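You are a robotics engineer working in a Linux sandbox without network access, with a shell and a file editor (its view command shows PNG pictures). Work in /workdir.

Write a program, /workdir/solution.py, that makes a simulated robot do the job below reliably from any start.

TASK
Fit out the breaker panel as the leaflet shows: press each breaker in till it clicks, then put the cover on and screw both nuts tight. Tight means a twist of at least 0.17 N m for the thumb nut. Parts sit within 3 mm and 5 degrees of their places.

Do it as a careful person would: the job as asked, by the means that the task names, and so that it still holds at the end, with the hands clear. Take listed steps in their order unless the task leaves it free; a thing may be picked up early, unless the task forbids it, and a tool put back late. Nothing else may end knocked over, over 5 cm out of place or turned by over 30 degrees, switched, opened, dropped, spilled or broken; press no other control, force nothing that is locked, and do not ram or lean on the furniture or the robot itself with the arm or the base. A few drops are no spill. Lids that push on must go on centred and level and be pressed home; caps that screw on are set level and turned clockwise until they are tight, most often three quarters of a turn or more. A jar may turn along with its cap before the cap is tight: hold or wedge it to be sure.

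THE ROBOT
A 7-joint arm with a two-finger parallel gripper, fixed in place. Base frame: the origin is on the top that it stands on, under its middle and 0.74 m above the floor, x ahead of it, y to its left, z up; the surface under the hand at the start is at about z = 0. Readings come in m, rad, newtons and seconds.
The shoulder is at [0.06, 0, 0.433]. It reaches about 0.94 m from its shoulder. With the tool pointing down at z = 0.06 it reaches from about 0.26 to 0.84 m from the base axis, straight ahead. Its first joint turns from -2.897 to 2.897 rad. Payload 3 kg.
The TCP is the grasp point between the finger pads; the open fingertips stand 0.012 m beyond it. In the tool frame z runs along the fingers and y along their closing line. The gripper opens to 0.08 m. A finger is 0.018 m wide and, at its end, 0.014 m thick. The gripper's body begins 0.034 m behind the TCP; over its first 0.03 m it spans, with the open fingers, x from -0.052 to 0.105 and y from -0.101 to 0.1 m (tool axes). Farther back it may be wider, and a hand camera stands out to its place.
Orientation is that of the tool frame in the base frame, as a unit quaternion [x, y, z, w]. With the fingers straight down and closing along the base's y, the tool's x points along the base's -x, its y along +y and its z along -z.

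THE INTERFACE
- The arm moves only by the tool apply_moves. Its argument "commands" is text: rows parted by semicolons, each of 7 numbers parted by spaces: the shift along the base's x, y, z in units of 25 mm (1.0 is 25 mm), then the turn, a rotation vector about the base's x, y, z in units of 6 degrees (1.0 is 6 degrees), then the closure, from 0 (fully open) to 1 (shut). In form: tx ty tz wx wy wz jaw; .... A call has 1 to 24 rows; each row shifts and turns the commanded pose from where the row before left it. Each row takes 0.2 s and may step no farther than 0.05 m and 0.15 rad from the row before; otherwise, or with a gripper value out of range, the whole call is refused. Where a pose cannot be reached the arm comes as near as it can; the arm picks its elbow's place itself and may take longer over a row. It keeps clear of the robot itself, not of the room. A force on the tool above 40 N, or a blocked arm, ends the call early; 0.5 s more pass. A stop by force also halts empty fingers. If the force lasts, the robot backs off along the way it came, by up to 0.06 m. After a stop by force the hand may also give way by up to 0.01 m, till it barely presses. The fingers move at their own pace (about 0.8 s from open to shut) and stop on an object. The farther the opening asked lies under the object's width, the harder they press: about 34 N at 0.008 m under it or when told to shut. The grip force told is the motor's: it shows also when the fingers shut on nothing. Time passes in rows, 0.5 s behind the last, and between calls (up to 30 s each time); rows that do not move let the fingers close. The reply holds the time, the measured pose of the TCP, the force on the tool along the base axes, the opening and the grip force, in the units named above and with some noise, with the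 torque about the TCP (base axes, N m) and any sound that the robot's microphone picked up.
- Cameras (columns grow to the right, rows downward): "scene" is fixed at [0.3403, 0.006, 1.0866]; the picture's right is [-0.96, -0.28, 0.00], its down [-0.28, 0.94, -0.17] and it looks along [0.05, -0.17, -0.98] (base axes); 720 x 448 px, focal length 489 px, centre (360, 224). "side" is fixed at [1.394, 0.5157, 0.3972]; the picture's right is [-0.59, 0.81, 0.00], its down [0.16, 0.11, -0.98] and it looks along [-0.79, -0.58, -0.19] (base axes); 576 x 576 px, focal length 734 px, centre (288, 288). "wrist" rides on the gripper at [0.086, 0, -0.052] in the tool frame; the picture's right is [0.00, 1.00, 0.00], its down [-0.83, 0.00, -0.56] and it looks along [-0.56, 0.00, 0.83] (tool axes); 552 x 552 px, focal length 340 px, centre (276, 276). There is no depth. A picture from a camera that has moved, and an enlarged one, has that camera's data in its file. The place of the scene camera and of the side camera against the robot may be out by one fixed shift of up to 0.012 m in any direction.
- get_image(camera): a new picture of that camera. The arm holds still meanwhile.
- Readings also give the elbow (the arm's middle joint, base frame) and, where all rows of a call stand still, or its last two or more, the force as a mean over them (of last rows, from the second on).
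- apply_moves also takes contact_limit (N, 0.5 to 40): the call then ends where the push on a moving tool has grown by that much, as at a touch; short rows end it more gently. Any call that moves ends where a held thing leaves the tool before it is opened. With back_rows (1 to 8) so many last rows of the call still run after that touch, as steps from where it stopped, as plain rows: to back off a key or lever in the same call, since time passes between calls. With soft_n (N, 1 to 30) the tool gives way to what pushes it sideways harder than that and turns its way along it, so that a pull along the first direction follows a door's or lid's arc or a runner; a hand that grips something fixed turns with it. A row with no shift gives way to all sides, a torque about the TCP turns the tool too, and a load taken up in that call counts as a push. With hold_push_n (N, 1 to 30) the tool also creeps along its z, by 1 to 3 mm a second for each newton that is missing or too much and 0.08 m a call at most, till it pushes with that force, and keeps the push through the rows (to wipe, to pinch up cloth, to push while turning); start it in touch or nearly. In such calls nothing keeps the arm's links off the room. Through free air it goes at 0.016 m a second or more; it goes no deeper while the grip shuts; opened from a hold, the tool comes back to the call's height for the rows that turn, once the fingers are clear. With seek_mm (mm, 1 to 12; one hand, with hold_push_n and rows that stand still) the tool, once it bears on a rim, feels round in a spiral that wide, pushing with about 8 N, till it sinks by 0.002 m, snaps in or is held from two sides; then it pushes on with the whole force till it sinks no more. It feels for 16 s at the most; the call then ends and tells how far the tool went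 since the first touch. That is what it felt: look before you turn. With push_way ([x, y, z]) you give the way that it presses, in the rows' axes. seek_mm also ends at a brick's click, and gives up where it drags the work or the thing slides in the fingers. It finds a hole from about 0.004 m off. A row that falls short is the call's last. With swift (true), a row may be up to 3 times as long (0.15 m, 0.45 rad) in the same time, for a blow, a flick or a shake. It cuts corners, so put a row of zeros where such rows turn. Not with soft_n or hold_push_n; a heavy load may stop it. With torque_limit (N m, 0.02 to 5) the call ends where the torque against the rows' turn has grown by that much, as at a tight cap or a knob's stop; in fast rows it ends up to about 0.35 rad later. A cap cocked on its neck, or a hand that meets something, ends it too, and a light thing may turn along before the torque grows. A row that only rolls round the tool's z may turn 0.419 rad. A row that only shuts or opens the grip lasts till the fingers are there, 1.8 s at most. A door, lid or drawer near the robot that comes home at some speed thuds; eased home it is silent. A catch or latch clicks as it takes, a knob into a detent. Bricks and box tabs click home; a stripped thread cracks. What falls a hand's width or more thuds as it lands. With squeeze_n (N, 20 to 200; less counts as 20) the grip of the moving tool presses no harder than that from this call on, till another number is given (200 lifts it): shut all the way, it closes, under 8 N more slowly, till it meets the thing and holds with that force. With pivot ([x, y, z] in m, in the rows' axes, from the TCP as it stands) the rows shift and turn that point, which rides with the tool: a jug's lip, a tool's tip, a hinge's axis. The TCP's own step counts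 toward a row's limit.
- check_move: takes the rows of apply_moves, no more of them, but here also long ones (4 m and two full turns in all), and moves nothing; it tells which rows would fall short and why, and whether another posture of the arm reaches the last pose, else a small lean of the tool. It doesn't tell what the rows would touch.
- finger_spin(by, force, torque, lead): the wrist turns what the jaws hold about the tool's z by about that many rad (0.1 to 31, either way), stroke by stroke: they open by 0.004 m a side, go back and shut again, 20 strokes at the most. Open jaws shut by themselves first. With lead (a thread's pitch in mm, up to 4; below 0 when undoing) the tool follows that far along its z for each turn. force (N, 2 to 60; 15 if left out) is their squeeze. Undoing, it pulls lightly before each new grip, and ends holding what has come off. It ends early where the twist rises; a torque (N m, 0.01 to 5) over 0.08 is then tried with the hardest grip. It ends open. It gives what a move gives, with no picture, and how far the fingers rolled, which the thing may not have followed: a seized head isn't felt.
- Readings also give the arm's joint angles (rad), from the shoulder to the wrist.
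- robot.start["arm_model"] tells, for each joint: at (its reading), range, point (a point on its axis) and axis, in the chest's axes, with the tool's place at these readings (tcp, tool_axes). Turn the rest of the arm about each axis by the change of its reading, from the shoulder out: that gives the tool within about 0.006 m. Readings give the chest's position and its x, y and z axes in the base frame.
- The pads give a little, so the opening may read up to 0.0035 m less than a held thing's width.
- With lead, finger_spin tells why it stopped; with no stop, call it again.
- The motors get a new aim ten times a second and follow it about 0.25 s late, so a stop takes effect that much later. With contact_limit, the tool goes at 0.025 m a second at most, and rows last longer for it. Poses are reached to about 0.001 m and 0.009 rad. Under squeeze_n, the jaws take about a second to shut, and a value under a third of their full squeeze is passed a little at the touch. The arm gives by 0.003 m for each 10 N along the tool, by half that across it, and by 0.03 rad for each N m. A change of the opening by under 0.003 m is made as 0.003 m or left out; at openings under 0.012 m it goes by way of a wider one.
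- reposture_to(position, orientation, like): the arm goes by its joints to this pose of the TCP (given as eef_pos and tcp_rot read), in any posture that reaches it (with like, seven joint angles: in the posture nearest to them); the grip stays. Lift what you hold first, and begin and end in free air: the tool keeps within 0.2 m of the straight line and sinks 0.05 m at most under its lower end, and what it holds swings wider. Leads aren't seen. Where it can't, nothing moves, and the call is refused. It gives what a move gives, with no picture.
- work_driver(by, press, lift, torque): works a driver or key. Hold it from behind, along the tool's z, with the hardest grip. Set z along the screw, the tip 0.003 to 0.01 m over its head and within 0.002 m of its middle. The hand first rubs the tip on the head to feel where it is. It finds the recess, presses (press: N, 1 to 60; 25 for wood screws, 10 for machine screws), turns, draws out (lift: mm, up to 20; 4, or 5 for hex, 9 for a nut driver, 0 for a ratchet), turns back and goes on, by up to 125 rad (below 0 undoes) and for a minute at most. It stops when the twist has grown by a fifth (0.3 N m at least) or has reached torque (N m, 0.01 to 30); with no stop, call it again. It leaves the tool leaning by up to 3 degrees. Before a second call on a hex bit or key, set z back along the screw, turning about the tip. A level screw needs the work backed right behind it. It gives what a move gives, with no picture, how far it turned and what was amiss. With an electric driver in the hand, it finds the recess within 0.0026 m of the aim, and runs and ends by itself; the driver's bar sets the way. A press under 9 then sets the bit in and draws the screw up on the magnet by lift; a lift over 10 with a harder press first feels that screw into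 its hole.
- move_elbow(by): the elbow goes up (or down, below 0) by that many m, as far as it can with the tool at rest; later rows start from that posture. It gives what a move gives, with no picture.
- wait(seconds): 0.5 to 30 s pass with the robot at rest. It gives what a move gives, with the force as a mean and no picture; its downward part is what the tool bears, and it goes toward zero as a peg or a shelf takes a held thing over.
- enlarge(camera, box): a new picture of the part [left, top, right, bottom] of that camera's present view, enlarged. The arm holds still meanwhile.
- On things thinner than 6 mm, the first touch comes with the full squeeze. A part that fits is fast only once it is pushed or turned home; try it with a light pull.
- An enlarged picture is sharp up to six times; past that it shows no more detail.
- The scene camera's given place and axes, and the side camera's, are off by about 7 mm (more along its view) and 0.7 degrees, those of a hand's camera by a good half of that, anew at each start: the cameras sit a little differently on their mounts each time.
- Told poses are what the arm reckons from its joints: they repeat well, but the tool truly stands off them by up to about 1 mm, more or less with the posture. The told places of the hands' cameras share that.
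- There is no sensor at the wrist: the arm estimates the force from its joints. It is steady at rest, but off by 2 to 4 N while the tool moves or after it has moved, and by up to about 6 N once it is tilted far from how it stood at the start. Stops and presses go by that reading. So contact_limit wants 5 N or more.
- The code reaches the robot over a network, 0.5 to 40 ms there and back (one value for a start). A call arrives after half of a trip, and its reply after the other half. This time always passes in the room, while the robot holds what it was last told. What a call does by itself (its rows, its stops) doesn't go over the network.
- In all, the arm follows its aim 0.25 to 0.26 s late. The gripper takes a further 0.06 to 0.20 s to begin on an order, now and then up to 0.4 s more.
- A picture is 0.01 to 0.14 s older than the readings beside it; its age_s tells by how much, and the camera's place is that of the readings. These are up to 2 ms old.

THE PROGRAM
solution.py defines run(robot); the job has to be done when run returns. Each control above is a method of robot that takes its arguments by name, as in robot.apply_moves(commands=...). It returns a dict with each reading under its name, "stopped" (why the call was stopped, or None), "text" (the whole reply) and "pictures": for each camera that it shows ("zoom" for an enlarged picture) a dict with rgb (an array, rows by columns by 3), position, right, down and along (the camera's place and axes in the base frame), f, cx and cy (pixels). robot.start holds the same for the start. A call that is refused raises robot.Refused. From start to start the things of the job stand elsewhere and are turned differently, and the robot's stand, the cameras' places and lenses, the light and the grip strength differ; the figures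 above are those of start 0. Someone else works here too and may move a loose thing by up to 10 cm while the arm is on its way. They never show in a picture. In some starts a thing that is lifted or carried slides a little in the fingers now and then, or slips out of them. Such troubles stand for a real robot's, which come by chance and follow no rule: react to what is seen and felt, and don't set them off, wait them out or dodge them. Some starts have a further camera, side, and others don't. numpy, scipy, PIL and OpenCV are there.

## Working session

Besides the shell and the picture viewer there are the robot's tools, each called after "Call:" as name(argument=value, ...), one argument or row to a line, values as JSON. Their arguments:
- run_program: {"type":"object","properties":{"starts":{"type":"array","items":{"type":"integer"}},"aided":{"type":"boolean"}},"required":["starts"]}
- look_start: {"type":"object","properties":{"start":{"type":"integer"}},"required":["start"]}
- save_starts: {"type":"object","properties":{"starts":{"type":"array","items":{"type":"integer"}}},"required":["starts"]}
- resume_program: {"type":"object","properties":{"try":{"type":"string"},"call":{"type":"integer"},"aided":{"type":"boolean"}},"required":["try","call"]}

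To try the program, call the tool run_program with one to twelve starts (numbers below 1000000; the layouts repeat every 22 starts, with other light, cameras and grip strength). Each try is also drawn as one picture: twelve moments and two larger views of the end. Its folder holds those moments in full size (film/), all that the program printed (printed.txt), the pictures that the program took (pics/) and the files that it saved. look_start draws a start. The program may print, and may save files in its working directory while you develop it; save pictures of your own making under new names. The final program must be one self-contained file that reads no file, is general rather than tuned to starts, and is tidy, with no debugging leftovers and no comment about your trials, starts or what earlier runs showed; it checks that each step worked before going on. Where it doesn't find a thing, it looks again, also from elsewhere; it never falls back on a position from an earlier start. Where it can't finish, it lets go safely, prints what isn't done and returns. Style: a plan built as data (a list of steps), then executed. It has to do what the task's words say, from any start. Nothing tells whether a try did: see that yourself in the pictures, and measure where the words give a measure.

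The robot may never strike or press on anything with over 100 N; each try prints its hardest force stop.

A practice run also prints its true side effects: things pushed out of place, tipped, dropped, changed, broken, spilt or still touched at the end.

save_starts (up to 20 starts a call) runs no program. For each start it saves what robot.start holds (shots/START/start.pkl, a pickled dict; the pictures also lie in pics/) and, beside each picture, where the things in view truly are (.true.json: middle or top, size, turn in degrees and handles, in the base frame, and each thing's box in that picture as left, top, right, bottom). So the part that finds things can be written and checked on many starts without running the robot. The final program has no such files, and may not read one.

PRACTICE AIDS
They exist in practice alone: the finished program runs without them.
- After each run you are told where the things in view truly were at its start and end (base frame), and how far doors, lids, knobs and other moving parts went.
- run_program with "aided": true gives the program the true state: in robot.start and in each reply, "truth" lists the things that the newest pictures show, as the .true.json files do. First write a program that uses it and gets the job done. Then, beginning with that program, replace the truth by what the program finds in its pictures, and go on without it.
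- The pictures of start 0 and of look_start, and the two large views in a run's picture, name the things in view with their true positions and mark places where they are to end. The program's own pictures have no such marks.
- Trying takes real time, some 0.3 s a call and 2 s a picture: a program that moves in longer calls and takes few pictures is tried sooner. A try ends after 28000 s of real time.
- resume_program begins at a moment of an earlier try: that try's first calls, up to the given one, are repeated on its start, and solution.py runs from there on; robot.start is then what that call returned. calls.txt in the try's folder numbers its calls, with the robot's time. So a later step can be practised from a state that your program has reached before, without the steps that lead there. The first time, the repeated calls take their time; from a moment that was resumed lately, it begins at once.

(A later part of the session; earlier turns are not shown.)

Call:
run_program(
  starts=[0,1,2,7,11,13],
  aided=true,
)

```text
start 0: the program ran to its end; ended at 2262 s after 1073 calls; force stops 0; side effects: none; picture: runs/025_start0/film.png
truly, at the start (base frame, m): panel cover middle [0.116, -0.302, 0.03], turned 111.0 degrees; red double breaker middle [0.435, -0.098, 0.025], turned 114.0 degrees; green breaker middle [0.465, -0.404, 0.037], turned -79.0 degrees; blue breaker middle [0.68, -0.471, 0.012], turned 77.0 degrees; green breaker middle [0.687, -0.188, 0.012], turned 42.0 degrees; yellow double breaker middle [0.567, -0.052, 0.025], turned 170.0 degrees; blue breaker middle [0.32, -0.094, 0.012], turned -50.0 degrees; thumb nut middle [0.583, -0.321, 0.007], turned 131.0 degrees; thumb nut middle [0.593, -0.146, 0.007], turned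 66.0 degrees; cover rest middle [0.116, -0.302, 0.009], turned -159.0 degrees; blue knob middle [-0.065, -0.365, 0.019], turned 0.0 degrees; blue cartridge middle [-0.065, -0.275, 0.027], turned -110.0 degrees; panel leaflet middle [0.382, -0.565, 0.133], turned 179.0 degrees; red knob middle [-0.15, -0.365, 0.019], turned 0.0 degrees; red cartridge middle [-0.14, -0.275, 0.027], turned -160.0 degrees; bonnet nut middle [-0.065, -0.19, 0.006], turned 0.0 degrees
truly, at the end (base frame, m): panel cover middle [0.351, -0.296, 0.079], turned 180.0 degrees; red double breaker middle [0.426, -0.295, 0.051], turned 180.0 degrees; green breaker middle [0.388, -0.295, 0.051], turned 180.0 degrees; blue breaker middle [0.261, -0.295, 0.051], turned 180.0 degrees; green breaker middle [0.337, -0.295, 0.051], turned 180.0 degrees; yellow double breaker middle [0.299, -0.295, 0.051], turned -180.0 degrees; blue breaker middle [0.363, -0.295, 0.051], turned 180.0 degrees; thumb nut middle [0.43, -0.234, 0.076], turned 118.0 degrees; thumb nut middle [0.3, -0.356, 0.076], turned 12.0 degrees; panel leaflet middle [0.382, -0.565, 0.133], turned 179.0 degrees; cover rest middle [0.116, -0.302, 0.009], turned -159.0 degrees; blue knob middle [-0.065, -0.365, 0.019], turned 0.0 degrees; blue cartridge middle [-0.065, -0.275, 0.027], turned -110.0 degrees; bonnet nut middle [-0.065, -0.19, 0.006], turned 0.0 degrees
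Trouble with the red breaker in slots 1 and 2: the hand met something on its way to the red part.
Trouble with the cover: the cover did not come down onto the rim.
Trouble with the cover: the cover did not come down onto the rim.
Trouble with the cover: the cover did not come down onto the rim.
Trouble with the cover: the cover did not come down onto the rim.
Trouble with the cover: the cover did not come down onto the rim.
Trouble with the front nut: the nut jams before it is down.
Trouble with the front nut: the nut jams before it is down.
Trouble with the front nut: the nut jams before it is down.
Trouble with the front nut: the nut jams before it is down.
Trouble with the front nut: the nut jams before it is down.
Trouble with the back nut: the nut jams before it is down.
Trouble with the back nut: the nut jams before it is down.
Trouble with the back nut: the nut jams before it is down.
Trouble with the back nut: the nut jams before it is down.
Trouble with the back nut: the nut jams before it is down.
Trouble with the back nut: the nut jams before it is down.
Trouble with the back nut: the nut jams before it is down.
Trouble with the back nut: the nut jams before it is down.
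Not done: the back nut.

start 1: the program ran to its end; ended at 948 s after 497 calls; force stops 0; side effects: none; picture: runs/025_start1/film.png
truly, at the start (base frame, m): panel cover middle [0.379, 0.111, 0.03], turned 117.0 degrees; red double breaker middle [0.811, 0.402, 0.025], turned 83.0 degrees; green breaker middle [0.74, 0.162, 0.012], turned -41.0 degrees; blue breaker middle [0.455, 0.379, 0.012], turned 126.0 degrees; green breaker middle [0.531, 0.291, 0.037], turned -67.0 degrees; yellow double breaker middle [0.736, 0.327, 0.025], turned -126.0 degrees; blue breaker middle [0.644, 0.524, 0.012], turned 65.0 degrees; thumb nut middle [0.67, 0.302, 0.007], turned -161.0 degrees; thumb nut middle [0.629, 0.388, 0.007], turned -148.0 degrees; cover rest middle [0.379, 0.111, 0.009], turned -153.0 degrees; bonnet nut middle [0.23, -0.039, 0.006], turned 45.0 degrees
truly, at the end (base frame, m): panel cover middle [0.598, 0.181, 0.079], turned -135.0 degrees; red double breaker middle [0.651, 0.234, 0.051], turned -135.0 degrees; green breaker middle [0.589, 0.171, 0.051], turned -135.0 degrees; blue breaker middle [0.607, 0.189, 0.051], turned -135.0 degrees; green breaker middle [0.624, 0.207, 0.051], turned -135.0 degrees; yellow double breaker middle [0.562, 0.144, 0.051], turned -135.0 degrees; blue breaker middle [0.535, 0.117, 0.051], turned -135.0 degrees; thumb nut middle [0.67, 0.302, 0.007], turned -161.0 degrees; thumb nut middle [0.611, 0.28, 0.076], turned -174.0 degrees; panel leaflet middle [0.791, -0.013, 0.133], turned -135.0 degrees; cover rest middle [0.379, 0.111, 0.009], turned -153.0 degrees; ridge cap middle [1.042, 0.406, 0.013], turned -45.0 degrees
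Trouble with the back nut: no grip on the nut part is within reach.
Trouble with the back nut: no grip on the nut part is within reach.
Trouble with the back nut: no grip on the nut part is within reach.
Trouble with the back nut: no grip on the nut part is within reach.
Trouble with the back nut: no grip on the nut part is within reach.
Trouble with the back nut: no grip on the nut part is within reach.
Trouble with the back nut: no grip on the nut part is within reach.
Trouble with the back nut: no grip on the nut part is within reach.
Not done: the back nut.

start 2: the program ran to its end; ended at 1482 s after 673 calls; force stops 0; side effects: none; picture: runs/025_start2/film.png
truly, at the start (base frame, m): panel cover middle [0.037, -0.271, 0.03], turned 94.0 degrees; red double breaker middle [0.614, -0.152, 0.025], turned 23.0 degrees; green breaker middle [0.534, -0.036, 0.012], turned 59.0 degrees; blue breaker middle [0.645, -0.053, 0.012], turned -165.0 degrees; green breaker middle [0.617, -0.392, 0.012], turned -137.0 degrees; yellow double breaker middle [0.508, -0.333, 0.025], turned -121.0 degrees; blue breaker middle [0.361, 0.029, 0.012], turned -62.0 degrees; thumb nut middle [0.551, -0.227, 0.007], turned 175.0 degrees; thumb nut middle [0.453, -0.196, 0.007], turned 45.0 degrees; panel leaflet middle [0.32, -0.514, 0.133], turned 180.0 degrees; cover rest middle [0.037, -0.271, 0.009], turned -176.0 degrees
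truly, at the end (base frame, m): panel cover middle [0.299, -0.245, 0.079], turned 180.0 degrees; red double breaker middle [0.376, -0.245, 0.051], turned 180.0 degrees; green breaker middle [0.338, -0.245, 0.051], turned 180.0 degrees; blue breaker middle [0.211, -0.245, 0.051], turned 180.0 degrees; green breaker middle [0.287, -0.245, 0.051], turned -180.0 degrees; yellow double breaker middle [0.249, -0.245, 0.051], turned -180.0 degrees; blue breaker middle [0.313, -0.245, 0.051], turned -180.0 degrees; thumb nut middle [0.38, -0.184, 0.076], turned 103.0 degrees; thumb nut middle [0.25, -0.306, 0.076], turned -21.0 degrees; panel leaflet middle [0.32, -0.514, 0.133], turned 180.0 degrees; cover rest middle [0.037, -0.271, 0.009], turned -176.0 degrees; blue knob middle [-0.115, -0.315, 0.019], turned 0.0 degrees; blue cartridge middle [-0.115, -0.225, 0.027], turned -110.0 degrees
Trouble with the green breaker in slot 3: the green part has fallen.
Trouble with the green breaker in slot 3: the green part has fallen.
Trouble with the green breaker in slot 3: the green part has fallen.
Trouble with the green breaker in slot 5: the green part has fallen.
Trouble with the green breaker in slot 5: the green part has fallen.
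solution.py:1018: RuntimeWarning: invalid value encountered in divide
  return np.min(shares, 0), shown.sum(1) / free.sum(1), shown[:, coloured].sum(1)
Trouble with the yellow breaker in slots 6 and 7: the yellow part has fallen.
Trouble with the yellow breaker in slots 6 and 7: the yellow part has fallen.
Trouble with the back nut: the nut part has fallen.
Done: the panel is fitted out.

start 7: the program ran to its end; ended at 1335 s after 623 calls; force stops 0; side effects: none; picture: runs/025_start7/film.png
truly, at the start (base frame, m): panel cover middle [0.194, -0.267, 0.03], turned 96.0 degrees; red double breaker middle [0.644, -0.015, 0.025], turned 3.0 degrees; green breaker middle [0.396, -0.046, 0.012], turned 117.0 degrees; blue breaker middle [0.697, -0.145, 0.012], turned 68.0 degrees; green breaker middle [0.502, -0.021, 0.012], turned 108.0 degrees; yellow double breaker middle [0.623, -0.344, 0.025], turned 22.0 degrees; blue breaker middle [0.731, -0.355, 0.012], turned -174.0 degrees; thumb nut middle [0.583, -0.174, 0.007], turned 80.0 degrees; thumb nut middle [0.595, -0.238, 0.007], turned 141.0 degrees
truly, at the end (base frame, m): panel cover middle [0.401, -0.245, 0.079], turned -180.0 degrees; red double breaker middle [0.476, -0.245, 0.051], turned 180.0 degrees; green breaker middle [0.438, -0.245, 0.051], turned 180.0 degrees; blue breaker middle [0.413, -0.245, 0.051], turned 180.0 degrees; green breaker middle [0.387, -0.245, 0.051], turned 180.0 degrees; yellow double breaker middle [0.349, -0.245, 0.051], turned 180.0 degrees; blue breaker middle [0.311, -0.245, 0.051], turned 180.0 degrees; thumb nut middle [0.48, -0.184, 0.076], turned 68.0 degrees; thumb nut middle [0.35, -0.306, 0.076], turned 91.0 degrees;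 panel leaflet middle [0.391, -0.514, 0.133], turned -179.0 degrees; cover rest middle [0.195, -0.267, 0.009], turned -174.0 degrees; blue knob middle [-0.015, -0.315, 0.019], turned 0.0 degrees; blue cartridge middle [-0.015, -0.225, 0.027], turned -110.0 degrees; bonnet nut middle [-0.015, -0.14, 0.006], turned 0.0 degrees
Trouble with the green breaker in slot 5: the green part has fallen.
Trouble with the green breaker in slot 5: the green part has fallen.
Trouble with the green breaker in slot 5: the arm was stopped on its way: the held thing left the tool; the commanded pose is now the measured one.
Trouble with the yellow breaker in slots 6 and 7: the fingers did not close on the yellow part.
Trouble with the blue breaker in slot 8: the blue part has fallen.
Done: the panel is fitted out.

start 11: the program ran to its end; ended at 1460 s after 944 calls; force stops 0; side effects: none; picture: runs/025_start11/film.png
truly, at the start (base frame, m): panel cover middle [0.26, -0.024, 0.03], turned -175.0 degrees; red double breaker middle [0.146, 0.436, 0.025], turned -87.0 degrees; green breaker middle [0.378, 0.508, 0.012], turned -135.0 degrees; blue breaker middle [0.042, 0.528, 0.012], turned 9.0 degrees; green breaker middle [0.199, 0.596, 0.012], turned 13.0 degrees; yellow double breaker middle [0.119, 0.308, 0.025], turned 31.0 degrees; blue breaker middle [0.26, 0.479, 0.012], turned 11.0 degrees; thumb nut middle [0.394, 0.409, 0.007], turned 180.0 degrees; thumb nut middle [0.409, 0.117, 0.007], turned 77.0 degrees; panel leaflet middle [0.556, 0.241, 0.133], turned -92.0 degrees
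truly, at the end (base frame, m): panel cover middle [0.383, 0.124, 0.061], turned -103.0 degrees; red double breaker middle [0.295, 0.326, 0.051], turned -90.0 degrees; green breaker middle [0.295, 0.288, 0.051], turned -90.0 degrees; blue breaker middle [0.295, 0.263, 0.051], turned -90.0 degrees; green breaker middle [0.295, 0.237, 0.051], turned -90.0 degrees; yellow double breaker middle [0.295, 0.199, 0.051], turned -90.0 degrees; blue breaker middle [0.295, 0.161, 0.051], turned -90.0 degrees; thumb nut middle [0.394, 0.409, 0.007], turned 180.0 degrees
Trouble with the red breaker in slots 1 and 2: the red part has fallen.
Trouble with the red breaker in slots 1 and 2: the fingers did not close on the red part.
Trouble with the yellow breaker in slots 6 and 7: the yellow part has fallen.
Trouble with the blue breaker in slot 8: the blue part has fallen.
Trouble with the blue breaker in slot 8: the blue part has fallen.
Trouble with the blue breaker in slot 8: the blue part has fallen.
Trouble with the cover: the cover part has fallen.
Trouble with the cover: no loose cover part was found.
Trouble with the cover: no loose cover part was found.
Trouble with the cover: no loose cover part was found.
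Trouble with the cover: no loose cover part was found.
Trouble with the cover: no loose cover part was found.
Trouble with the cover: no loose cover part was found.
Trouble with the cover: no loose cover part was found.
Not done: the cover, the front nut, the back nut.

start 13: the program ran to its end; ended at 1351 s after 598 calls; force stops 0; side effects: none; picture: runs/025_start13/film.png
truly, at the start (base frame, m): panel cover middle [0.061, -0.282, 0.03], turned 112.0 degrees; red double breaker middle [0.527, -0.283, 0.025], turned -136.0 degrees; green breaker middle [0.647, -0.257, 0.012], turned -138.0 degrees; blue breaker middle [0.347, -0.411, 0.012], turned 111.0 degrees; green breaker middle [0.564, -0.137, 0.012], turned -9.0 degrees; yellow double breaker middle [0.402, -0.05, 0.025], turned -164.0 degrees; blue breaker middle [0.446, -0.411, 0.012], turned -94.0 degrees; thumb nut middle [0.273, -0.115, 0.007], turned 134.0 degrees; thumb nut middle [0.242, -0.422, 0.007], turned -122.0 degrees
truly, at the end (base frame, m): panel cover middle [0.3, -0.296, 0.079], turned 180.0 degrees; red double breaker middle [0.376, -0.295, 0.051], turned 180.0 degrees; green breaker middle [0.338, -0.295, 0.051], turned 180.0 degrees; blue breaker middle [0.211, -0.295, 0.051], turned -180.0 degrees; green breaker middle [0.287, -0.295, 0.051], turned 180.0 degrees; yellow double breaker middle [0.249, -0.295, 0.051], turned -180.0 degrees; blue breaker middle [0.313, -0.295, 0.051], turned 180.0 degrees; thumb nut middle [0.38, -0.234, 0.076], turned -82.0 degrees; thumb nut middle [0.25, -0.356, 0.076], turned 159.0 degrees; panel leaflet middle [0.32, -0.564, 0.133], turned 180.0 degrees; cover rest middle [0.061, -0.282, 0.009], turned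 -158.0 degrees; blue knob middle [-0.115, -0.365, 0.019], turned 0.0 degrees; blue cartridge middle [-0.115, -0.275, 0.027], turned -110.0 degrees; bonnet nut middle [-0.115, -0.19, 0.006], turned 0.0 degrees
Trouble with the green breaker in slot 3: the green part has fallen.
Trouble with the green breaker in slot 5: no grip on the green part is within reach.
Trouble with the green breaker in slot 5: the green part has fallen.
Trouble with the green breaker in slot 5: the green part has fallen.
Done: the panel is fitted out.
```

```bash
cd /workdir; grep -n -A6 "pick red" runs/025_start0/log.txt | head -14 | cut -c1-200; grep -A40 "pick cover" runs/025_start0/log.txt | head -48 | cut -c1-150 | grep -v "apply_moves"; grep -E "lowered|laid|after cover" runs/025_start0/log.txt | tail -8; grep -E "nut at|nut touch|after nut|finger_spin" runs/025_start0/log.txt | head -24 | cut -c1-200
```

```text
5:[  58.1] pick red w 0.044 lean 30.192 cost 1.487 play 0.014 roll 0.0 at [ 0.4353 -0.0984  0.0243]
6-[  71.5]   hover v 20 True 0.688 [ 0.13 -0.53  0.17  0.03  0.03 -0.04]
7-[  74.5]    [apply_moves t=77.4] stopped in row 12: the force on the tool changed by as much as was asked; the commanded pose now lies on the row's line, as far along as the tool got STOPPED [-1.3, 
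8-[  78.9] Trouble with the red breaker in slots 1 and 2: the hand met something on its way to the red part.
9-[  83.0] grips for seat [np.float64(0.0), np.float64(0.6)] 2
10:[  83.0] pick red w 0.044 lean 30.165 cost 1.462 play 0.014 roll 0.0 at [ 0.4347 -0.0982  0.0244]
11-[  88.7]   hover v 21 False 0.688 [0. 0. 0. 0. 0. 0.]
12:[  96.8] pick red w 0.044 lean 29.956 cost 1.385 play 0.014 roll 0.0 at [ 0.4555 -0.0323  0.0249]
13-[ 107.1]   hover v 24 True 0.757 [-0.29 -0.3  -0.16 -0.1  -0.02 -0.02]
14-[ 116.2]   shut 0.044 34.3 [-0.1  2.2  0.4] [-0.05  0.09  0.32 -0.12 -0.26  0.24]
15-[ 118.3]   in hand v 25 1.0 133 [-0.41 -0.28  0.02  0.25  0.21 -0.1 ] gap 0.044 [-0.6  1.3 -2.3]
16-[ 125.4]   in hand v 26 1.0 133 [ 0.12  0.03 -0.06  0.    0.02  0.03] gap 0.044 [-0.2  0.2 -0.6]
17-[ 129.5]    [apply_moves t=131.4] stopped in row 7: the force on the tool changed by as much as was asked; the commanded pose now lies on the row's line, as far along as the tool got STOPPED [1.1, 
18-[ 132.5]   put [ 0.0281  0.0965 -0.4742] [0.8 1.4 1.7]
[ 665.0] pick cover w 0.04 lean 10.008 cost 1.558 play 0.014 roll 0.0 at [ 0.1162 -0.3015  0.0286]
[ 676.3]   hover v 84 True 0.945 [ 0.   -0.12  0.49 -0.05  0.03  0.07]
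[ 683.0]   shut 0.04 33.7 [-4.2  1.   9.6] [ 0.53 -0.29 -0.58 -0.09  0.05  0.02]
[ 685.1]   slid? 0.764 0.944 [ 1.36  1.61 -2.55  0.47  2.21  0.35]
[ 685.1]   in hand v 85 0.944 201 [ 1.36  1.61 -2.55  0.47  2.21  0.35] gap 0.04 [-1.7  0.5 -2.2]
[ 694.2]   in hand v 86 0.895 206 [-0.63 -0.31  0.37 -0.13 -0.1  -0.02] gap 0.04 [-0.2 -1.9 -2.9]
[ 694.2]   panel 0.964 350 [-0.09  0.17 -0.39  0.1   0.06 -0.09]
[ 696.1]   in hand v 87 0.906 206 [-0.03  0.02  0.01  0.   -0.02  0.03] gap 0.04 [-0.8 -0.6 -1.1]
[ 696.1]   panel 0.892 285 [ 0.21  0.36 -0.05  0.18 -0.12 -0.02]
[ 700.4]   lowered 0 0 15.259 [-0.7  0.9 -3. ]
[ 701.5]   in hand v 88 0.889 229 [-0.02 -0.01  0.11 -0.13  0.25  0.02] gap 0.04 [ 0.1 -0.4 -3.3]
[ 701.5]   panel 0.91 226 [-0.52  0.38 -0.26  0.13 -0.01  0.01]
[ 705.2]   lowered 0 0 16.524 [-1.9  0.6 -2.2]
[ 706.4]   in hand v 89 0.941 234 [-0.01 -0.   -0.05 -0.12  0.24  0.07] gap 0.04 [-0.9  0.6 -1.8]
[ 706.4]   panel 0.874 231 [ 0.13 -0.03  0.26  0.01 -0.   -0.02]
[ 710.2]   lowered 0 1 15.519 [-1.3  1.  -3.1]
[ 711.3]   in hand v 90 0.966 177 [ 0.   -0.09  0.   -0.07  0.13 -0.11] gap 0.04 [ 0.1  0.3 -2.6]
[ 711.3]   panel 0.896 231 [ 0.03 -0.08 -0.02 -0.06 -0.02  0.03]
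[ 715.4]   lowered 1 0 15.486 [-1.   0.9 -2.4]
[ 716.5]   in hand v 91 0.939 233 [-0.01  0.07  0.02 -0.02  0.05 -0.01] gap 0.04 [-1.2 -0.2 -1.6]
[ 716.5]   panel 0.94 234 [ 0.01  0.2  -0.13  0.08 -0.01 -0.03]
[ 720.5]   lowered -1 0 15.871 [-1.1 -0.3 -2.8]
[ 721.6]   in hand v 92 0.954 177 [-0.02 -0.11 -0.01 -0.06  0.02 -0.02] gap 0.04 [-2.4 -0.7 -2.2]
[ 721.6]   panel 0.884 221 [ 0.32 -0.15 -1.18 -0.46 -0.07  0.06]
[ 726.2]   lowered 0 -1 12.113 [-1.7  3.1 -2. ]
[ 727.6]   in hand v 93 0.973 178 [ 0.   -0.01 -0.    0.    0.03 -0.  ] gap 0.04 [-0.8 -1.1 -2.2]
[ 727.6]   panel 0.918 221 [-0.24  0.25 -0.6   0.04 -0.   -0.1 ]
[ 731.1]   lowered 1 1 17.158 [ 0.   0.2 -2.3]
[ 732.0]   in hand v 94 0.983 177 [ 0.04  0.03 -0.04 -0.01  0.21 -0.02] gap 0.04 [-0.7 -0.5 -3.8]
[ 732.0]   panel 0.895 215 [-0.17 -0.17 -0.3  -0.14  0.08  0.18]
[ 735.9]   lowered -1 1 17.274 [-1.8 -0.9 -2.5]
[ 736.8]   in hand v 95 0.972 177 [ 0.05  0.03 -0.04  0.01  0.13 -0.01] gap 0.04 [-0.9 -0.1 -2.4]
[ 736.8]   panel 0.863 204 [ 1.04  0.5  -0.92 -0.02  0.01 -0.11]
--
[ 771.6] pick cover w 0.04 lean 30.073 cost 2.313 play 0.014 roll 0.0 at [ 0.1135 -0.3006  0.0292]
[ 781.3]   hover v 99 True 0.907 [ 0.01 -0.33  0.23  0.08 -0.03  0.02]
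[ 787.9]   shut 0.04 34.2 [-2.5 -1.1 -0.2] [ 0.42 -0.66  0.44  0.04  0.06 -0.21]
[ 790.1]   in hand v 100 0.94 135 [-0.92 -0.37 -1.03  0.13  0.06  0.02] gap 0.04 [-0.7 -0.7 -2.9]
[ 794.5]   in hand v 101 0.863 173 [ 0.6   0.18 -0.16  0.01 -0.31 -0.11] gap 0.04 [-1.4 -0.8 -3.1]
[ 794.5]   panel 0.88 302 [-0.2  -1.4  -0.2   0.21 -0.01 -0.07]
[1199.3]   laid 3.461 [-1.3 -1.8 -2.4]
[1204.8]   lowered -1 -1 15.635 [-2.6 -2.9 -1.7]
[1247.8]   lowered 0 0 15.35 [-0.7 -1.5 -3.1]
[1252.7]   lowered 0 0 14.971 [-2.2 -1.2 -1. ]
[1257.6]   lowered 0 1 15.406 [-1.4  0.9 -2.6]
[1262.7]   lowered 1 0 8.307 [-1.   0.4 -2.7]
[1268.0]   laid 2.507 [-0.5  0.  -2. ]
[1274.0] after cover v 166 0.895 335 [ 0.54  0.58  1.87  0.06  0.1  -0.09]
[1298.2]   nut touch 11.954 [-2.2 -0.3  0.9] [  0.06  -0.07 -11.97   0.02   0.38   0.09]
[1304.3]    [finger_spin t=1347.9] fingers rolled: 12.008 | strokes: 5  [-1.6, 0.2, 0.1]
[1347.9]   nut at 171 0.996 [ 1.72 -0.26  5.92 -0.01  0.03 -0.  ]
[1348.9]    [finger_spin t=1403.8] fingers rolled: 12.008 | strokes: 5  [-0.5, -0.7, -0.1]
[1403.8]   nut at 172 1.0 [ 1.59 -0.14  4.02  0.02  0.02 -0.  ]
[1404.7]    [finger_spin t=1460.7] fingers rolled: 12.008 | strokes: 6  [-0.4, -0.1, 0.0]
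[1460.7]   nut at 173 0.987 [1.56 0.05 2.23 0.01 0.03 0.  ]
[1461.7]    [finger_spin t=1476.6] fingers rolled: 1.431 | strokes: 3 | stopped: the twist at the wrist rose to the torque asked for STOPPED [-3.1, -0.8, -0.2]
[1476.6]   nut at 174 0.995 [ 1.76 -0.51  1.9  -0.03  0.06 -0.  ]
[1477.6]    [finger_spin t=1490.5] fingers rolled: 0.017 | strokes: 2 | stopped: the twist at the wrist rose to the torque asked for STOPPED [-1.0, 1.8, 0.4]
[1499.3]   nut at 175 0.959 [ 1.44 -0.4   1.77 -0.01  0.02 -0.  ]
[1502.9]    [finger_spin t=1515.2] fingers rolled: 0.017 | strokes: 2 | stopped: the twist at the wrist rose to the torque asked for STOPPED [-1.0, -1.0, 0.7]
[1515.2]   nut at 176 0.977 [ 1.75 -0.41  1.73 -0.03  0.05 -0.  ]
[1516.1]    [finger_spin t=1529.7] fingers rolled: 0.017 | strokes: 2 | stopped: the twist at the wrist rose to the torque asked for STOPPED [-0.9, 0.7, 0.5]
[1537.0]   nut at 177 0.909 [ 1.23 -0.78  2.27 -0.    0.02  0.  ]
[1540.4]    [finger_spin t=1551.7] fingers rolled: 0.0 | strokes: 2 | stopped: the twist at the wrist rose to the torque asked for STOPPED [-0.9, 0.9, -0.4]
[1551.7]   nut at 178 0.963 [ 1.63 -0.62  1.94 -0.03  0.07 -0.  ]
[1552.7]    [finger_spin t=1572.6] fingers rolled: 0.192 | strokes: 2 | stopped: the twist at the wrist rose to the torque asked for STOPPED [0.5, 0.7, 1.1]
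[1580.2]   nut at 179 0.964 [ 1.07 -0.57  2.05 -0.    0.02 -0.  ]
[1583.8]    [finger_spin t=1595.7] fingers rolled: 0.0 | strokes: 2 | stopped: the twist at the wrist rose to the torque asked for STOPPED [-1.6, -0.1, 2.4]
[1595.7]   nut at 180 0.961 [ 1.57 -0.68  1.86 -0.02  0.07 -0.  ]
[1596.7]    [finger_spin t=1617.3] fingers rolled: 0.297 | strokes: 2 | stopped: the twist at the wrist rose to the torque asked for STOPPED [-0.2, -1.9, 1.6]
[1625.0]   nut at 181 0.981 [ 1.19 -0.49  2.57 -0.    0.02 -0.  ]
[1628.6]    [finger_spin t=1649.0] fingers rolled: 0.035 | strokes: 2 | stopped: the twist at the wrist rose to the torque asked for STOPPED [-0.7, 0.7, 1.4]
```

```bash
cd /workdir; ls; wc -l src/*.py; ls runs | tail -20; ls dev
```

```text
dev
pics
runs
shots
solution.py
src
start0
v
  103 src/a_head.py
  136 src/b_shapes.py
  213 src/c_vision.py
   89 src/d_find.py
  173 src/e_arm.py
  169 src/f_hand.py
   62 src/g_grips.py
  135 src/h_parts.py
  160 src/j_bench.py
  124 src/k_survey.py
  192 src/l_plan.py
  115 src/m_carry.py
  164 src/n_fit.py
   86 src/z_run.py
 1921 total
017_start14
018_start14
019_start14
020_start10
020_start2
020_start6
020_start7
021_start10
021_start2
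021_start6
021_start7
022_start6
023_start6
024_start6
025_start0
025_start1
025_start11
025_start13
025_start2
025_start7
_all.py
build.py
cal.pkl
e1.py
e2.py
e3.py
e4.py
e5.py
e6.py
e7.py
edge0.py
exlib.py
exp2.py
fitgeo.py
fitgeo2.py
fitgeo3.py
lib.py
mont.py
mount0.npy
panels.pkl
rec.py
resume.py
rows.pkl
src_v021
sumlog.py
t.py
t_arm.py
t_cal.py
t_det.py
t_hand.py
t_leaf.py
t_panel.py
t_ped.py
t_plan.py
t_things.py
tri.py
w.py
worlds.pkl
x_common.py
```

```bash
cd /workdir; cat src/a_head.py src/b_shapes.py src/c_vision.py
```

```text
"""Fit out the breaker panel: press in six breakers, put the cover on, tighten two thumb nuts.

Lengths are metres and poses are 4 x 4 matrices. The wrist camera is calibrated on the panel,
every part is located by fitting an edge model of it to pictures, and every hand pose is checked
against a box model of the table top and a model of the arm before the arm goes there.
"""
from contextlib import suppress
from copy import copy
from dataclasses import dataclass, replace
from functools import cache
from itertools import product

import cv2
import numpy as np
from scipy.sparse.csgraph import dijkstra
from scipy.spatial import Delaunay
from scipy.spatial.transform import Rotation

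MM = 0.001
DEG = np.pi / 180
X, Y, Z = np.eye(3)


class Trouble(Exception):
    """A step did not work."""


class Dropped(Trouble):
    """A part has fallen, from about the pose that it still has."""

    def __init__(self, part):
        super().__init__(f"the {part.kind} part has fallen")
        self.part = part


# ---------------------------------------------------------------- poses

def unit(v):
    return np.asarray(v, float) / np.linalg.norm(v)


def frame(position=(0, 0, 0), axes=None):
    pose = np.eye(4)
    pose[:3, 3] = position
    if axes is not None:
        pose[:3, :3] = axes
    return pose


def shift(x=0.0, y=0.0, z=0.0):
    return frame((x, y, z))


def turn(axis, angle):
    return frame(axes=Rotation.from_rotvec(np.asarray(axis, float) * angle).as_matrix())


def twist(six):
    """The pose made of a shift and a rotation vector."""
    return frame(six[:3], cv2.Rodrigues(np.asarray(six[3:], float))[0])


def flat(x, y, yaw, z=0.0):
    return shift(x, y, z) @ turn(Z, yaw)


def inverse(pose):
    return frame(-pose[:3, :3].T @ pose[:3, 3], pose[:3, :3].T)


def carry(pose, points):
    return np.asarray(points, float) @ pose[:3, :3].T + pose[:3, 3]


def rotation_vector(axes):
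    return Rotation.from_matrix(axes).as_rotvec()


def apart(a, b):
    """Distance and angle between two poses."""
    cosine = (np.trace(a[:3, :3].T @ b[:3, :3]) - 1) / 2
    return np.linalg.norm(a[:3, 3] - b[:3, 3]), np.arccos(np.clip(cosine, -1, 1))


def near(a, b, distance, angle):
    off, askew = apart(a, b)
    return off <= distance and askew <= angle


def between(a, b, share):
    swing = rotation_vector(b[:3, :3] @ a[:3, :3].T) * share
    return frame(a[:3, 3] + share * (b[:3, 3] - a[:3, 3]),
                 Rotation.from_rotvec(swing).as_matrix() @ a[:3, :3])


def heading(v):
    return np.arctan2(v[1], v[0])


def levelled(pose, z=0.0):
    return flat(*pose[:2, 3], heading(pose[:3, 0]), z)


# ---------------------------------------------------------------- the kit (figures in mm)

def box(x0, x1, y0, y1, z0, z1):
    return np.array([[x0, y0, z0], [x1, y1, z1]]) * MM


def corners(solid):
    return np.array(list(product(*np.transpose(solid))))


def line(a, b):
    return [np.array([a, b]) * MM]


def outline(points):
    points = np.array(points) * MM
    return list(np.stack([points, np.roll(points, -1, 0)], 1))


def rectangle(x0, x1, y0, y1, z):
    return outline([(x0, y0, z), (x1, y0, z), (x1, y1, z), (x0, y1, z)])


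def ring(centre, radius, u=X, v=Y, sides=12):
    angles = np.arange(sides)[:, None] * 2 * np.pi / sides
    radius *= 1 + (np.pi / sides) ** 2 / 3
    return outline(np.array(centre) + radius * (np.cos(angles) * u + np.sin(angles) * v))


def uprights(xs, ys, z0, z1):
    return [line((x, y, z0), (x, y, z1))[0] for x in xs for y in ys]


@dataclass
class Shape:
    edges: list                                  # what shows in a picture
    solids: list                                 # what hides edges
    hull: list                                   # what the hand keeps clear of
    rounded: int = 0                             # so many of the first edges are not sharp

    @property
    def middle(self):
        return (np.min(self.hull, (0, 1)) + np.max(self.hull, (0, 1))) / 2


PITCH = 25.4 * MM
TRAY_Z = 13.2 * MM
RIM_Z = 66.3 * MM
STUD_Z = 79.5 * MM
STUDS = {"front": (-80, -61), "back": (50, 61)}
SHOULDER_Z = 52 * MM
BREAKER_HEIGHT = 74 * MM
RIVETS = ((28, 22), (27, 44), (-12, 44), (-28, 20))
PLATE = 2 * MM
COVER_REST = box(-118, 118, -55, 55, -18, 0)
COVER_REST_Z = 18 * MM
HANDLE_Y = -52 * MM
NUT_RADIUS = 12.1 * MM
NUT_HEIGHT = 14 * MM
NUT_GRIP = 15.5 * MM     # the TCP over the foot of a nut that is turned


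def panel_shape():
    edges = (rectangle(-119, 119, -78, 78, 66.3) + rectangle(-116, 116, -75, 75, 66.3)
             + rectangle(-119, 119, -78, 78, 0) + rectangle(-100.2, 100.2, 17.8, 32.2, 13.4)
             + rectangle(-39.8, 89.8, -65.9, -57.1, 17) + rectangle(-101.7, 101.7, 45.7, 62.1, 3.6))
    solids = [box(-119, 119, -78, -75, 0, 66.3), box(-119, 119, 75, 78, 0, 66.3),
              box(-119, -116, -78, 78, 0, 66.3), box(116, 119, -78, 78, 0, 66.3),
              box(-119, 119, -78, 78, -5, 3.6), box(-39.8, 89.8, -65.9, -57.1, 0, 17)]
    solids += [box(-108, 108, -43, -38.5, 0, 20), box(-108, 108, 38.5, 43, 0, 20),
               box(-108, -102, -43, 43, 0, 20), box(102, 108, -43, 43, 0, 20)]
    hull = solids[:4] + [box(-119, 119, -78, 78, 0, 23), box(-141, 141, -12, 12, 0, 2), box(-136, 136, -5, 5, 0, 4.7)]
    for x in (np.arange(8) - 3.5) * PITCH / MM:
        solids.append(box(x - 1.3, x + 1.3, 17, 33, 0, 23))
    for x, y in STUDS.values():
        inner, outer = np.sign(y) * 52, np.sign(y) * 75
        edges += rectangle(x - 11, x + 11, inner, outer, 66.3) + ring((x, y, 79.5), 2)
        fittings = [box(x - 11, x + 11, *sorted((inner, outer)), 64, 66.3),
                    box(x - 2.7, x + 2.7, y - 2.7, y + 2.7, 60, 79.3)]
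        solids += fittings
        hull += fittings
    return Shape(edges, solids, hull)


def breaker_shape(poles):
    """Origin under the middle, x across, y towards the bus bar, z towards the toggle."""
    half = poles * 12.7 - 0.45
    toggle = poles * 12.7 - 8.7
    solids = [box(-half, half, -38, 38, 0, 52), box(-half, half, -22, 22, 52, 64.7),
              box(-toggle, toggle, -3, 5, 64.7, 74)]
    side = half - 0.15
    rounded = (rectangle(-side, side, -37.8, 37.8, 51.8) + rectangle(-side, side, -37.8, 37.8, 1.6)
               + uprights((-side, side), (-37.8, 37.8), 3, 52)
               + rectangle(-side, side, -21.9, 21.9, 64.5) + uprights((-side, side), (-21.9, 21.9), 52, 64))
    sharp = [line((-half, y, 52), (half, y, 52))[0] for y in (-22, 22)]
    for x, (y, z) in product((-half - 0.1, half + 0.1), RIVETS):
        sharp += ring((x, y, z), 2.15, Y, Z)
    return Shape(rounded + sharp, solids, solids, len(rounded))


def cover_shape():
    edges = (rectangle(-120.9, 120.9, -79.9, 79.9, 2) + rectangle(-103, 103, -23.7, 23.7, 2)
             + rectangle(-101.2, 101.2, 26.6, 39.7, 2) + rectangle(45, 105.2, -68.9, -40.8, 2)
             + rectangle(-19.6, 19.6, -57.7, -46.3, 23.4) + uprights((-19.6, 19.6), (-57.7, -46.3), 4, 22))
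    for x, y in STUDS.values():
        edges += ring((x, y, 2), 3.6)
    solids = [box(-121, 121, -80, -23.7, 0, 2), box(-121, 121, 23.7, 80, 0, 2),
              box(-121, -103, -80, 80, 0, 2), box(103, 121, -80, 80, 0, 2), box(-20, 20, -58, -46, 0, 24)]
    return Shape(edges, solids, [box(-121, 121, -80, 80, 0, 2), solids[-1]])


def nut_shape():
    edges = ring((0, 0, 14), 12, sides=24) + ring((0, 0, 14), 3.3) + ring((0, 0, 4), 12, sides=24)
    solids = [box(-x, x, -y, y, 4, 14) for x, y in ((11.7, 3.2), (10.5, 6), (8.6, 8.6), (6, 10.5), (3.2, 11.7))]
    return Shape(edges, solids, [box(-12.5, 12.5, -12.5, 12.5, 0, 14)])


def leaflet_shape():
    """The printed face, x across it and y up it from the middle of its foot."""
    edges = rectangle(-210, 210, 0, 303, 0) + rectangle(-202, 202, 7, 273, 0) + line((-202, 140, 0), (202, 140, 0))
    for x in (-101, 0, 101):
        edges += line((x, 7, 0), (x, 273, 0))
    return Shape(edges, [box(-210, 210, 0, 303, -3, 0)], [box(-214, 214, -4, 307, -150, 4)])


LEAFLET = leaflet_shape()
LEAFLET_LEAN = turn(X, 60 * DEG)
PANEL = panel_shape()
COVER = cover_shape()
NUT = nut_shape()
POLES = {"red": 2, "yellow": 2, "green": 1, "blue": 1}
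BREAKERS = {colour: breaker_shape(poles) for colour, poles in POLES.items()}
SHAPES = {**BREAKERS, "cover": COVER, "nut": NUT}
KIT = {"red": 1, "yellow": 1, "green": 2, "blue": 2, "cover": 1, "nut": 2}


# ---------------------------------------------------------------- pictures and edge fitting

def hidden(points, eye, solids):
    """Which points lie behind one of the boxes, seen from the eye."""
    solids = np.asarray(solids) + [[0.3 * MM], [-0.3 * MM]]
    way = eye - points
    way[np.abs(way) < 1e-9] = 1e-9
    enter, leave = 0.0, 1.0
    for k in range(3):
        low, high = ((solids[:, side, k, None] - points[:, k]) / way[:, k] for side in (0, 1))
        enter, leave = np.maximum(enter, np.minimum(low, high)), np.minimum(leave, np.maximum(low, high))
    return (enter < leave).any(0)


def ramp(value, low, high):
    return np.clip((value - low) / (high - low), 0, 1)


class View:
    """A picture, its camera, and the things that block its sight as (pose, boxes)."""

    def __init__(self, picture):
        self.rgb = np.asarray(picture["rgb"])
        self.size = np.array(self.rgb.shape[1::-1])
        self.focal = float(picture["f"])
        self.centre = np.array([picture["cx"], picture["cy"]], float)
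        axes = np.array([picture["right"], picture["down"], picture["along"]]).T
        self.told = frame(picture["position"], Rotation.from_matrix(axes).as_matrix())
        self.pose = self.told
        self.blinds = []
        smooth = cv2.GaussianBlur(self.rgb.astype(np.float32), (0, 0), 0.7)
        self.tone = np.sqrt(smooth + 8)
        red, green, blue = np.log(smooth + 12).transpose(2, 0, 1)
        # Lightness, red against blue, and green against both: a colour cast only shifts these.
        self.tint = np.dstack([(red + green + blue) / 3, red - blue, 2 * green - red - blue])

    @property
    def eye(self):
        return self.pose[:3, 3]

    def within(self, pose):
        """The same view, told in the frame of a pose."""
        moved = copy(self)
        moved.pose = inverse(pose) @ self.pose
        moved.blinds = [(inverse(pose) @ place, solids) for place, solids in self.blinds]
        return moved

    def project(self, points):
        local = carry(inverse(self.pose), points)
        return self.centre + self.focal * local[..., :2] / np.maximum(local[..., 2:], 1e-4)

    def on_level(self, pixels, z):
        pixels = np.asarray(pixels, float)
        rays = np.concatenate([(pixels - self.centre) / self.focal, np.ones(pixels.shape[:-1] + (1,))], -1)
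        rays = rays @ self.pose[:3, :3].T
        return self.eye + rays * (z - self.eye[2]) / np.minimum(rays[..., 2:], -1e-3)

    def scale(self, point):
        """Pixels to the metre at that point."""
        return self.focal / max((point - self.eye) @ self.pose[:3, 2], 0.02)

    def shows(self, points, blinds=(), border=2):
        pixels = self.project(points)
        seen = ((pixels > border) & (pixels < self.size - border)).all(-1)
        for pose, solids in [*self.blinds, *blinds]:
            back = inverse(pose)
            seen &= ~hidden(carry(back, points), carry(back, self.eye), solids)
        return seen

    def read(self, image, pixels, smoothing=cv2.INTER_LINEAR):
        grid = np.clip(np.asarray(pixels) - 0.5, -10, 10000).astype(np.float32)
        grid = grid if grid.ndim == 3 else grid[:, None]
        values = cv2.remap(image, grid[..., 0], grid[..., 1], smoothing, borderMode=cv2.BORDER_REPLICATE)
        return values if np.ndim(pixels) == 3 else values[:, 0]


def match_edges(view, shape, pose, reach, blinds):
    """Points on the model's visible edges with the picture's edge that lies within reach of each."""
    edges = carry(pose, shape.edges)
    ends = view.project(edges)
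    counts = np.clip(np.linalg.norm(ends[:, 1] - ends[:, 0], axis=1) / 4, 1, 70).astype(int)
    which = np.repeat(np.arange(len(edges)), counts)
    share = np.concatenate([(np.arange(n) + 0.5) / n for n in counts])[:, None]
    span = edges[which, 1] - edges[which, 0]
    points = edges[which, 0] + share * span
    seen = view.shows(points, [(pose, shape.solids), *blinds], reach + 2)
    points, span, rounded = points[seen], span[seen], which[seen] < shape.rounded
    if len(points) < 8:
        return None
    pixels = view.project(points)
    along = view.project(points + 1e-3 * span) - pixels
    along /= np.linalg.norm(along, axis=1, keepdims=True) + 1e-12
    across = along[:, ::-1] * [-1, 1]
    steps = np.arange(-reach - 1, reach + 1.01, 0.5)
    track = pixels[:, None] + steps[:, None] * across[:, None]
    profile = sum(view.read(view.tone, track + side * along[:, None], cv2.INTER_CUBIC) for side in (-1.3, 0, 1.3))
    slope = np.linalg.norm(profile[:, 2:] - profile[:, :-2], axis=2) / 3
    inner, steps = slope[:, 1:-1], steps[2:-2]
    merit = np.sqrt(inner) * np.exp(-(steps / reach) ** 2) * (inner >= slope[:, :-2]) * (inner > slope[:, 2:])
    best, rows = merit.argmax(1), np.arange(len(points))
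    before, peak, after = slope[rows, best], slope[rows, best + 1], slope[rows, best + 2]
    aside = steps[best] + np.clip(0.25 * (before - after) / np.minimum(before - 2 * peak + after, -1e-6), -0.5, 0.5)
    weight = ramp(peak, 0.1, 0.45) * (merit.max(1) > 0)
    model, eye = carry(inverse(pose), points), carry(inverse(pose), view.eye)
    # Where a rounded edge is not an outline, its place in the picture depends on the light.
    trust = np.where(rounded & hidden(model + 0.03 * (model - eye), eye, shape.solids), 0.1, 1)
    return model, pixels + aside[:, None] * across, across, weight, trust


def edge_errors(view, pose, matches):
    """Misses in pixels, and how they change as the thing or the camera shifts and turns."""
    model, found, across = matches[:3]
    points = carry(pose, model)
    local = carry(inverse(view.pose), points)
    flat_on = local[:, :2] / local[:, 2:]
    miss = ((view.centre + view.focal * flat_on - found) * across).sum(1)
    pull = np.column_stack([across, -(across * flat_on).sum(1)]) * view.focal / local[:, 2:]
    in_base = pull @ view.pose[:3, :3].T
    return (miss, np.hstack([in_base, np.cross(points - pose[:3, 3], in_base)]),
            -np.hstack([pull, np.cross(local, pull)]))


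def nudged(pose, six):
    """The pose shifted and turned about its own origin, along the base's axes."""
    return frame(pose[:3, 3] + six[:3], twist(six)[:3, :3] @ pose[:3, :3])


def offset(pose, goal):
    """The shift and turn that nudge a pose onto the goal."""
    return np.r_[goal[:3, 3] - pose[:3, 3], rotation_vector(goal[:3, :3] @ pose[:3, :3].T)]


@dataclass
class Fit:
    pose: np.ndarray
    support: float = 0.0     # share of the visible model edges that the picture confirms
    points: int = 0


def leeway(slide, spin, rise=0.3 * MM, tilt=0.2 * DEG):
    return np.array([slide, slide, rise, tilt, tilt, spin])


def fit(views, shape, start, slack, blinds=(), reach=4 * MM, first=None):
    """Move a model onto the edges in the pictures; slack is how far the start may be off."""
    change, result = np.zeros(6) if first is None else offset(start, first), Fit(start)
    for share in (1, 0.7, 0.45, 0.3, 0.2, 0.1, 0):
        pose = nudged(start, change)
        reaches = [np.clip(round(share * reach * v.scale(pose[:3, 3])), 2, 30) for v in views]
        found = [(v, r, match_edges(v, shape, pose, r, blinds)) for v, r in zip(views, reaches)]
        found = [entry for entry in found if entry[2]]
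        if not found:
            return Fit(start)
        for _ in range(3):
            normal, pull, hits = np.diag(4 / slack ** 2), 4 * change / slack ** 2, []
            for view, pixels, matches in found:
                miss, by_pose, _ = edge_errors(view, nudged(start, change), matches)
                weight = matches[3] * matches[4] / (1 + (miss / (0.3 * pixels)) ** 2)
                normal = normal + by_pose.T @ (by_pose * weight[:, None])
                pull = pull + by_pose.T @ (weight * miss)
                hits.append(matches[3] * (np.abs(miss) < max(0.9, 0.4 * MM * view.scale(pose[:3, 3]))))
            change = change - np.linalg.solve(normal, pull)
        hits = np.concatenate(hits)
        result = Fit(nudged(start, change), hits.mean(), len(hits))
    return result


def best_fit(fits):
    return max(fits, key=lambda result: result.support * min(result.points, 100), default=Fit(np.eye(4)))


def search(views, shape, start, slack, blinds=(), hops=(9, 6, 3)):
    """Like fit, with fresh tries round the best one, since edges lie side by side."""
    best = fit(views, shape, start, slack, blinds, hops[0] * MM)
    for hop in np.array(hops) * MM:
        ways = [way * side for way in best.pose[:3, :3].T for side in (-1, 1) if np.abs(way) @ slack[:3] > hop / 2]
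        if best.support < 0.9:
            best = best_fit([best, *(fit(views, shape, start, slack, blinds, 0.7 * hop, shift(*hop * way) @ best.pose)
                                     for way in ways)])
    return best


def calibrate(views, panel):
    """The wrist camera's place on its mount and the panel's pose, from views of the panel; and how many agree."""
    stiffness = 4 / np.r_[leeway(0.05, 0.2, 1.5 * MM, 0.2 * DEG), [6 * MM] * 2, 12 * MM, [0.6 * DEG] * 3,
                          np.tile([0.1 * MM] * 3 + [0.02 * DEG] * 3, len(views))] ** 2
    state, fits = np.zeros(len(stiffness)), [Fit(panel)] * len(views)
    matches = [None] * len(views)
    for _ in range(2):
        for k, view in enumerate(views):
            view.pose = view.told @ twist(state[6:12])
            if fits[k].support < 0.82:
                again = search([view], PANEL, nudged(panel, state[:6]), leeway(0.03, 0.1, 0.012, 1 * DEG))
                if again.support > fits[k].support and again.points > 150:
                    fits[k], matches[k] = again, match_edges(view, PANEL, again.pose, 2, ())
        good = [k for k, each in enumerate(fits) if each.support > max(0.6, 0.87 * best_fit(fits).support)]
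        for spread in (30, 10, 3, 1, 0.5, 0.5, 0.5):
            normal, pull = np.diag(stiffness), stiffness * state
            for k in good:
                own = slice(12 + 6 * k, 18 + 6 * k)
                views[k].pose = views[k].told @ twist(state[6:12] + state[own])
                miss, by_pose, by_camera = edge_errors(views[k], nudged(panel, state[:6]), matches[k])
                slopes = np.zeros((len(miss), len(state)))
                slopes[:, :6], slopes[:, 6:12], slopes[:, own] = by_pose, by_camera, by_camera
                weight = matches[k][3] / (1 + (miss / spread) ** 2)
                normal += slopes.T @ (slopes * weight[:, None])
                pull += slopes.T @ (weight * miss)
            state -= np.linalg.solve(normal, pull)
    for view in views:
        view.pose = view.told @ twist(state[6:12])
    return twist(state[6:12]), nudged(panel, state[:6]), len(good)
```

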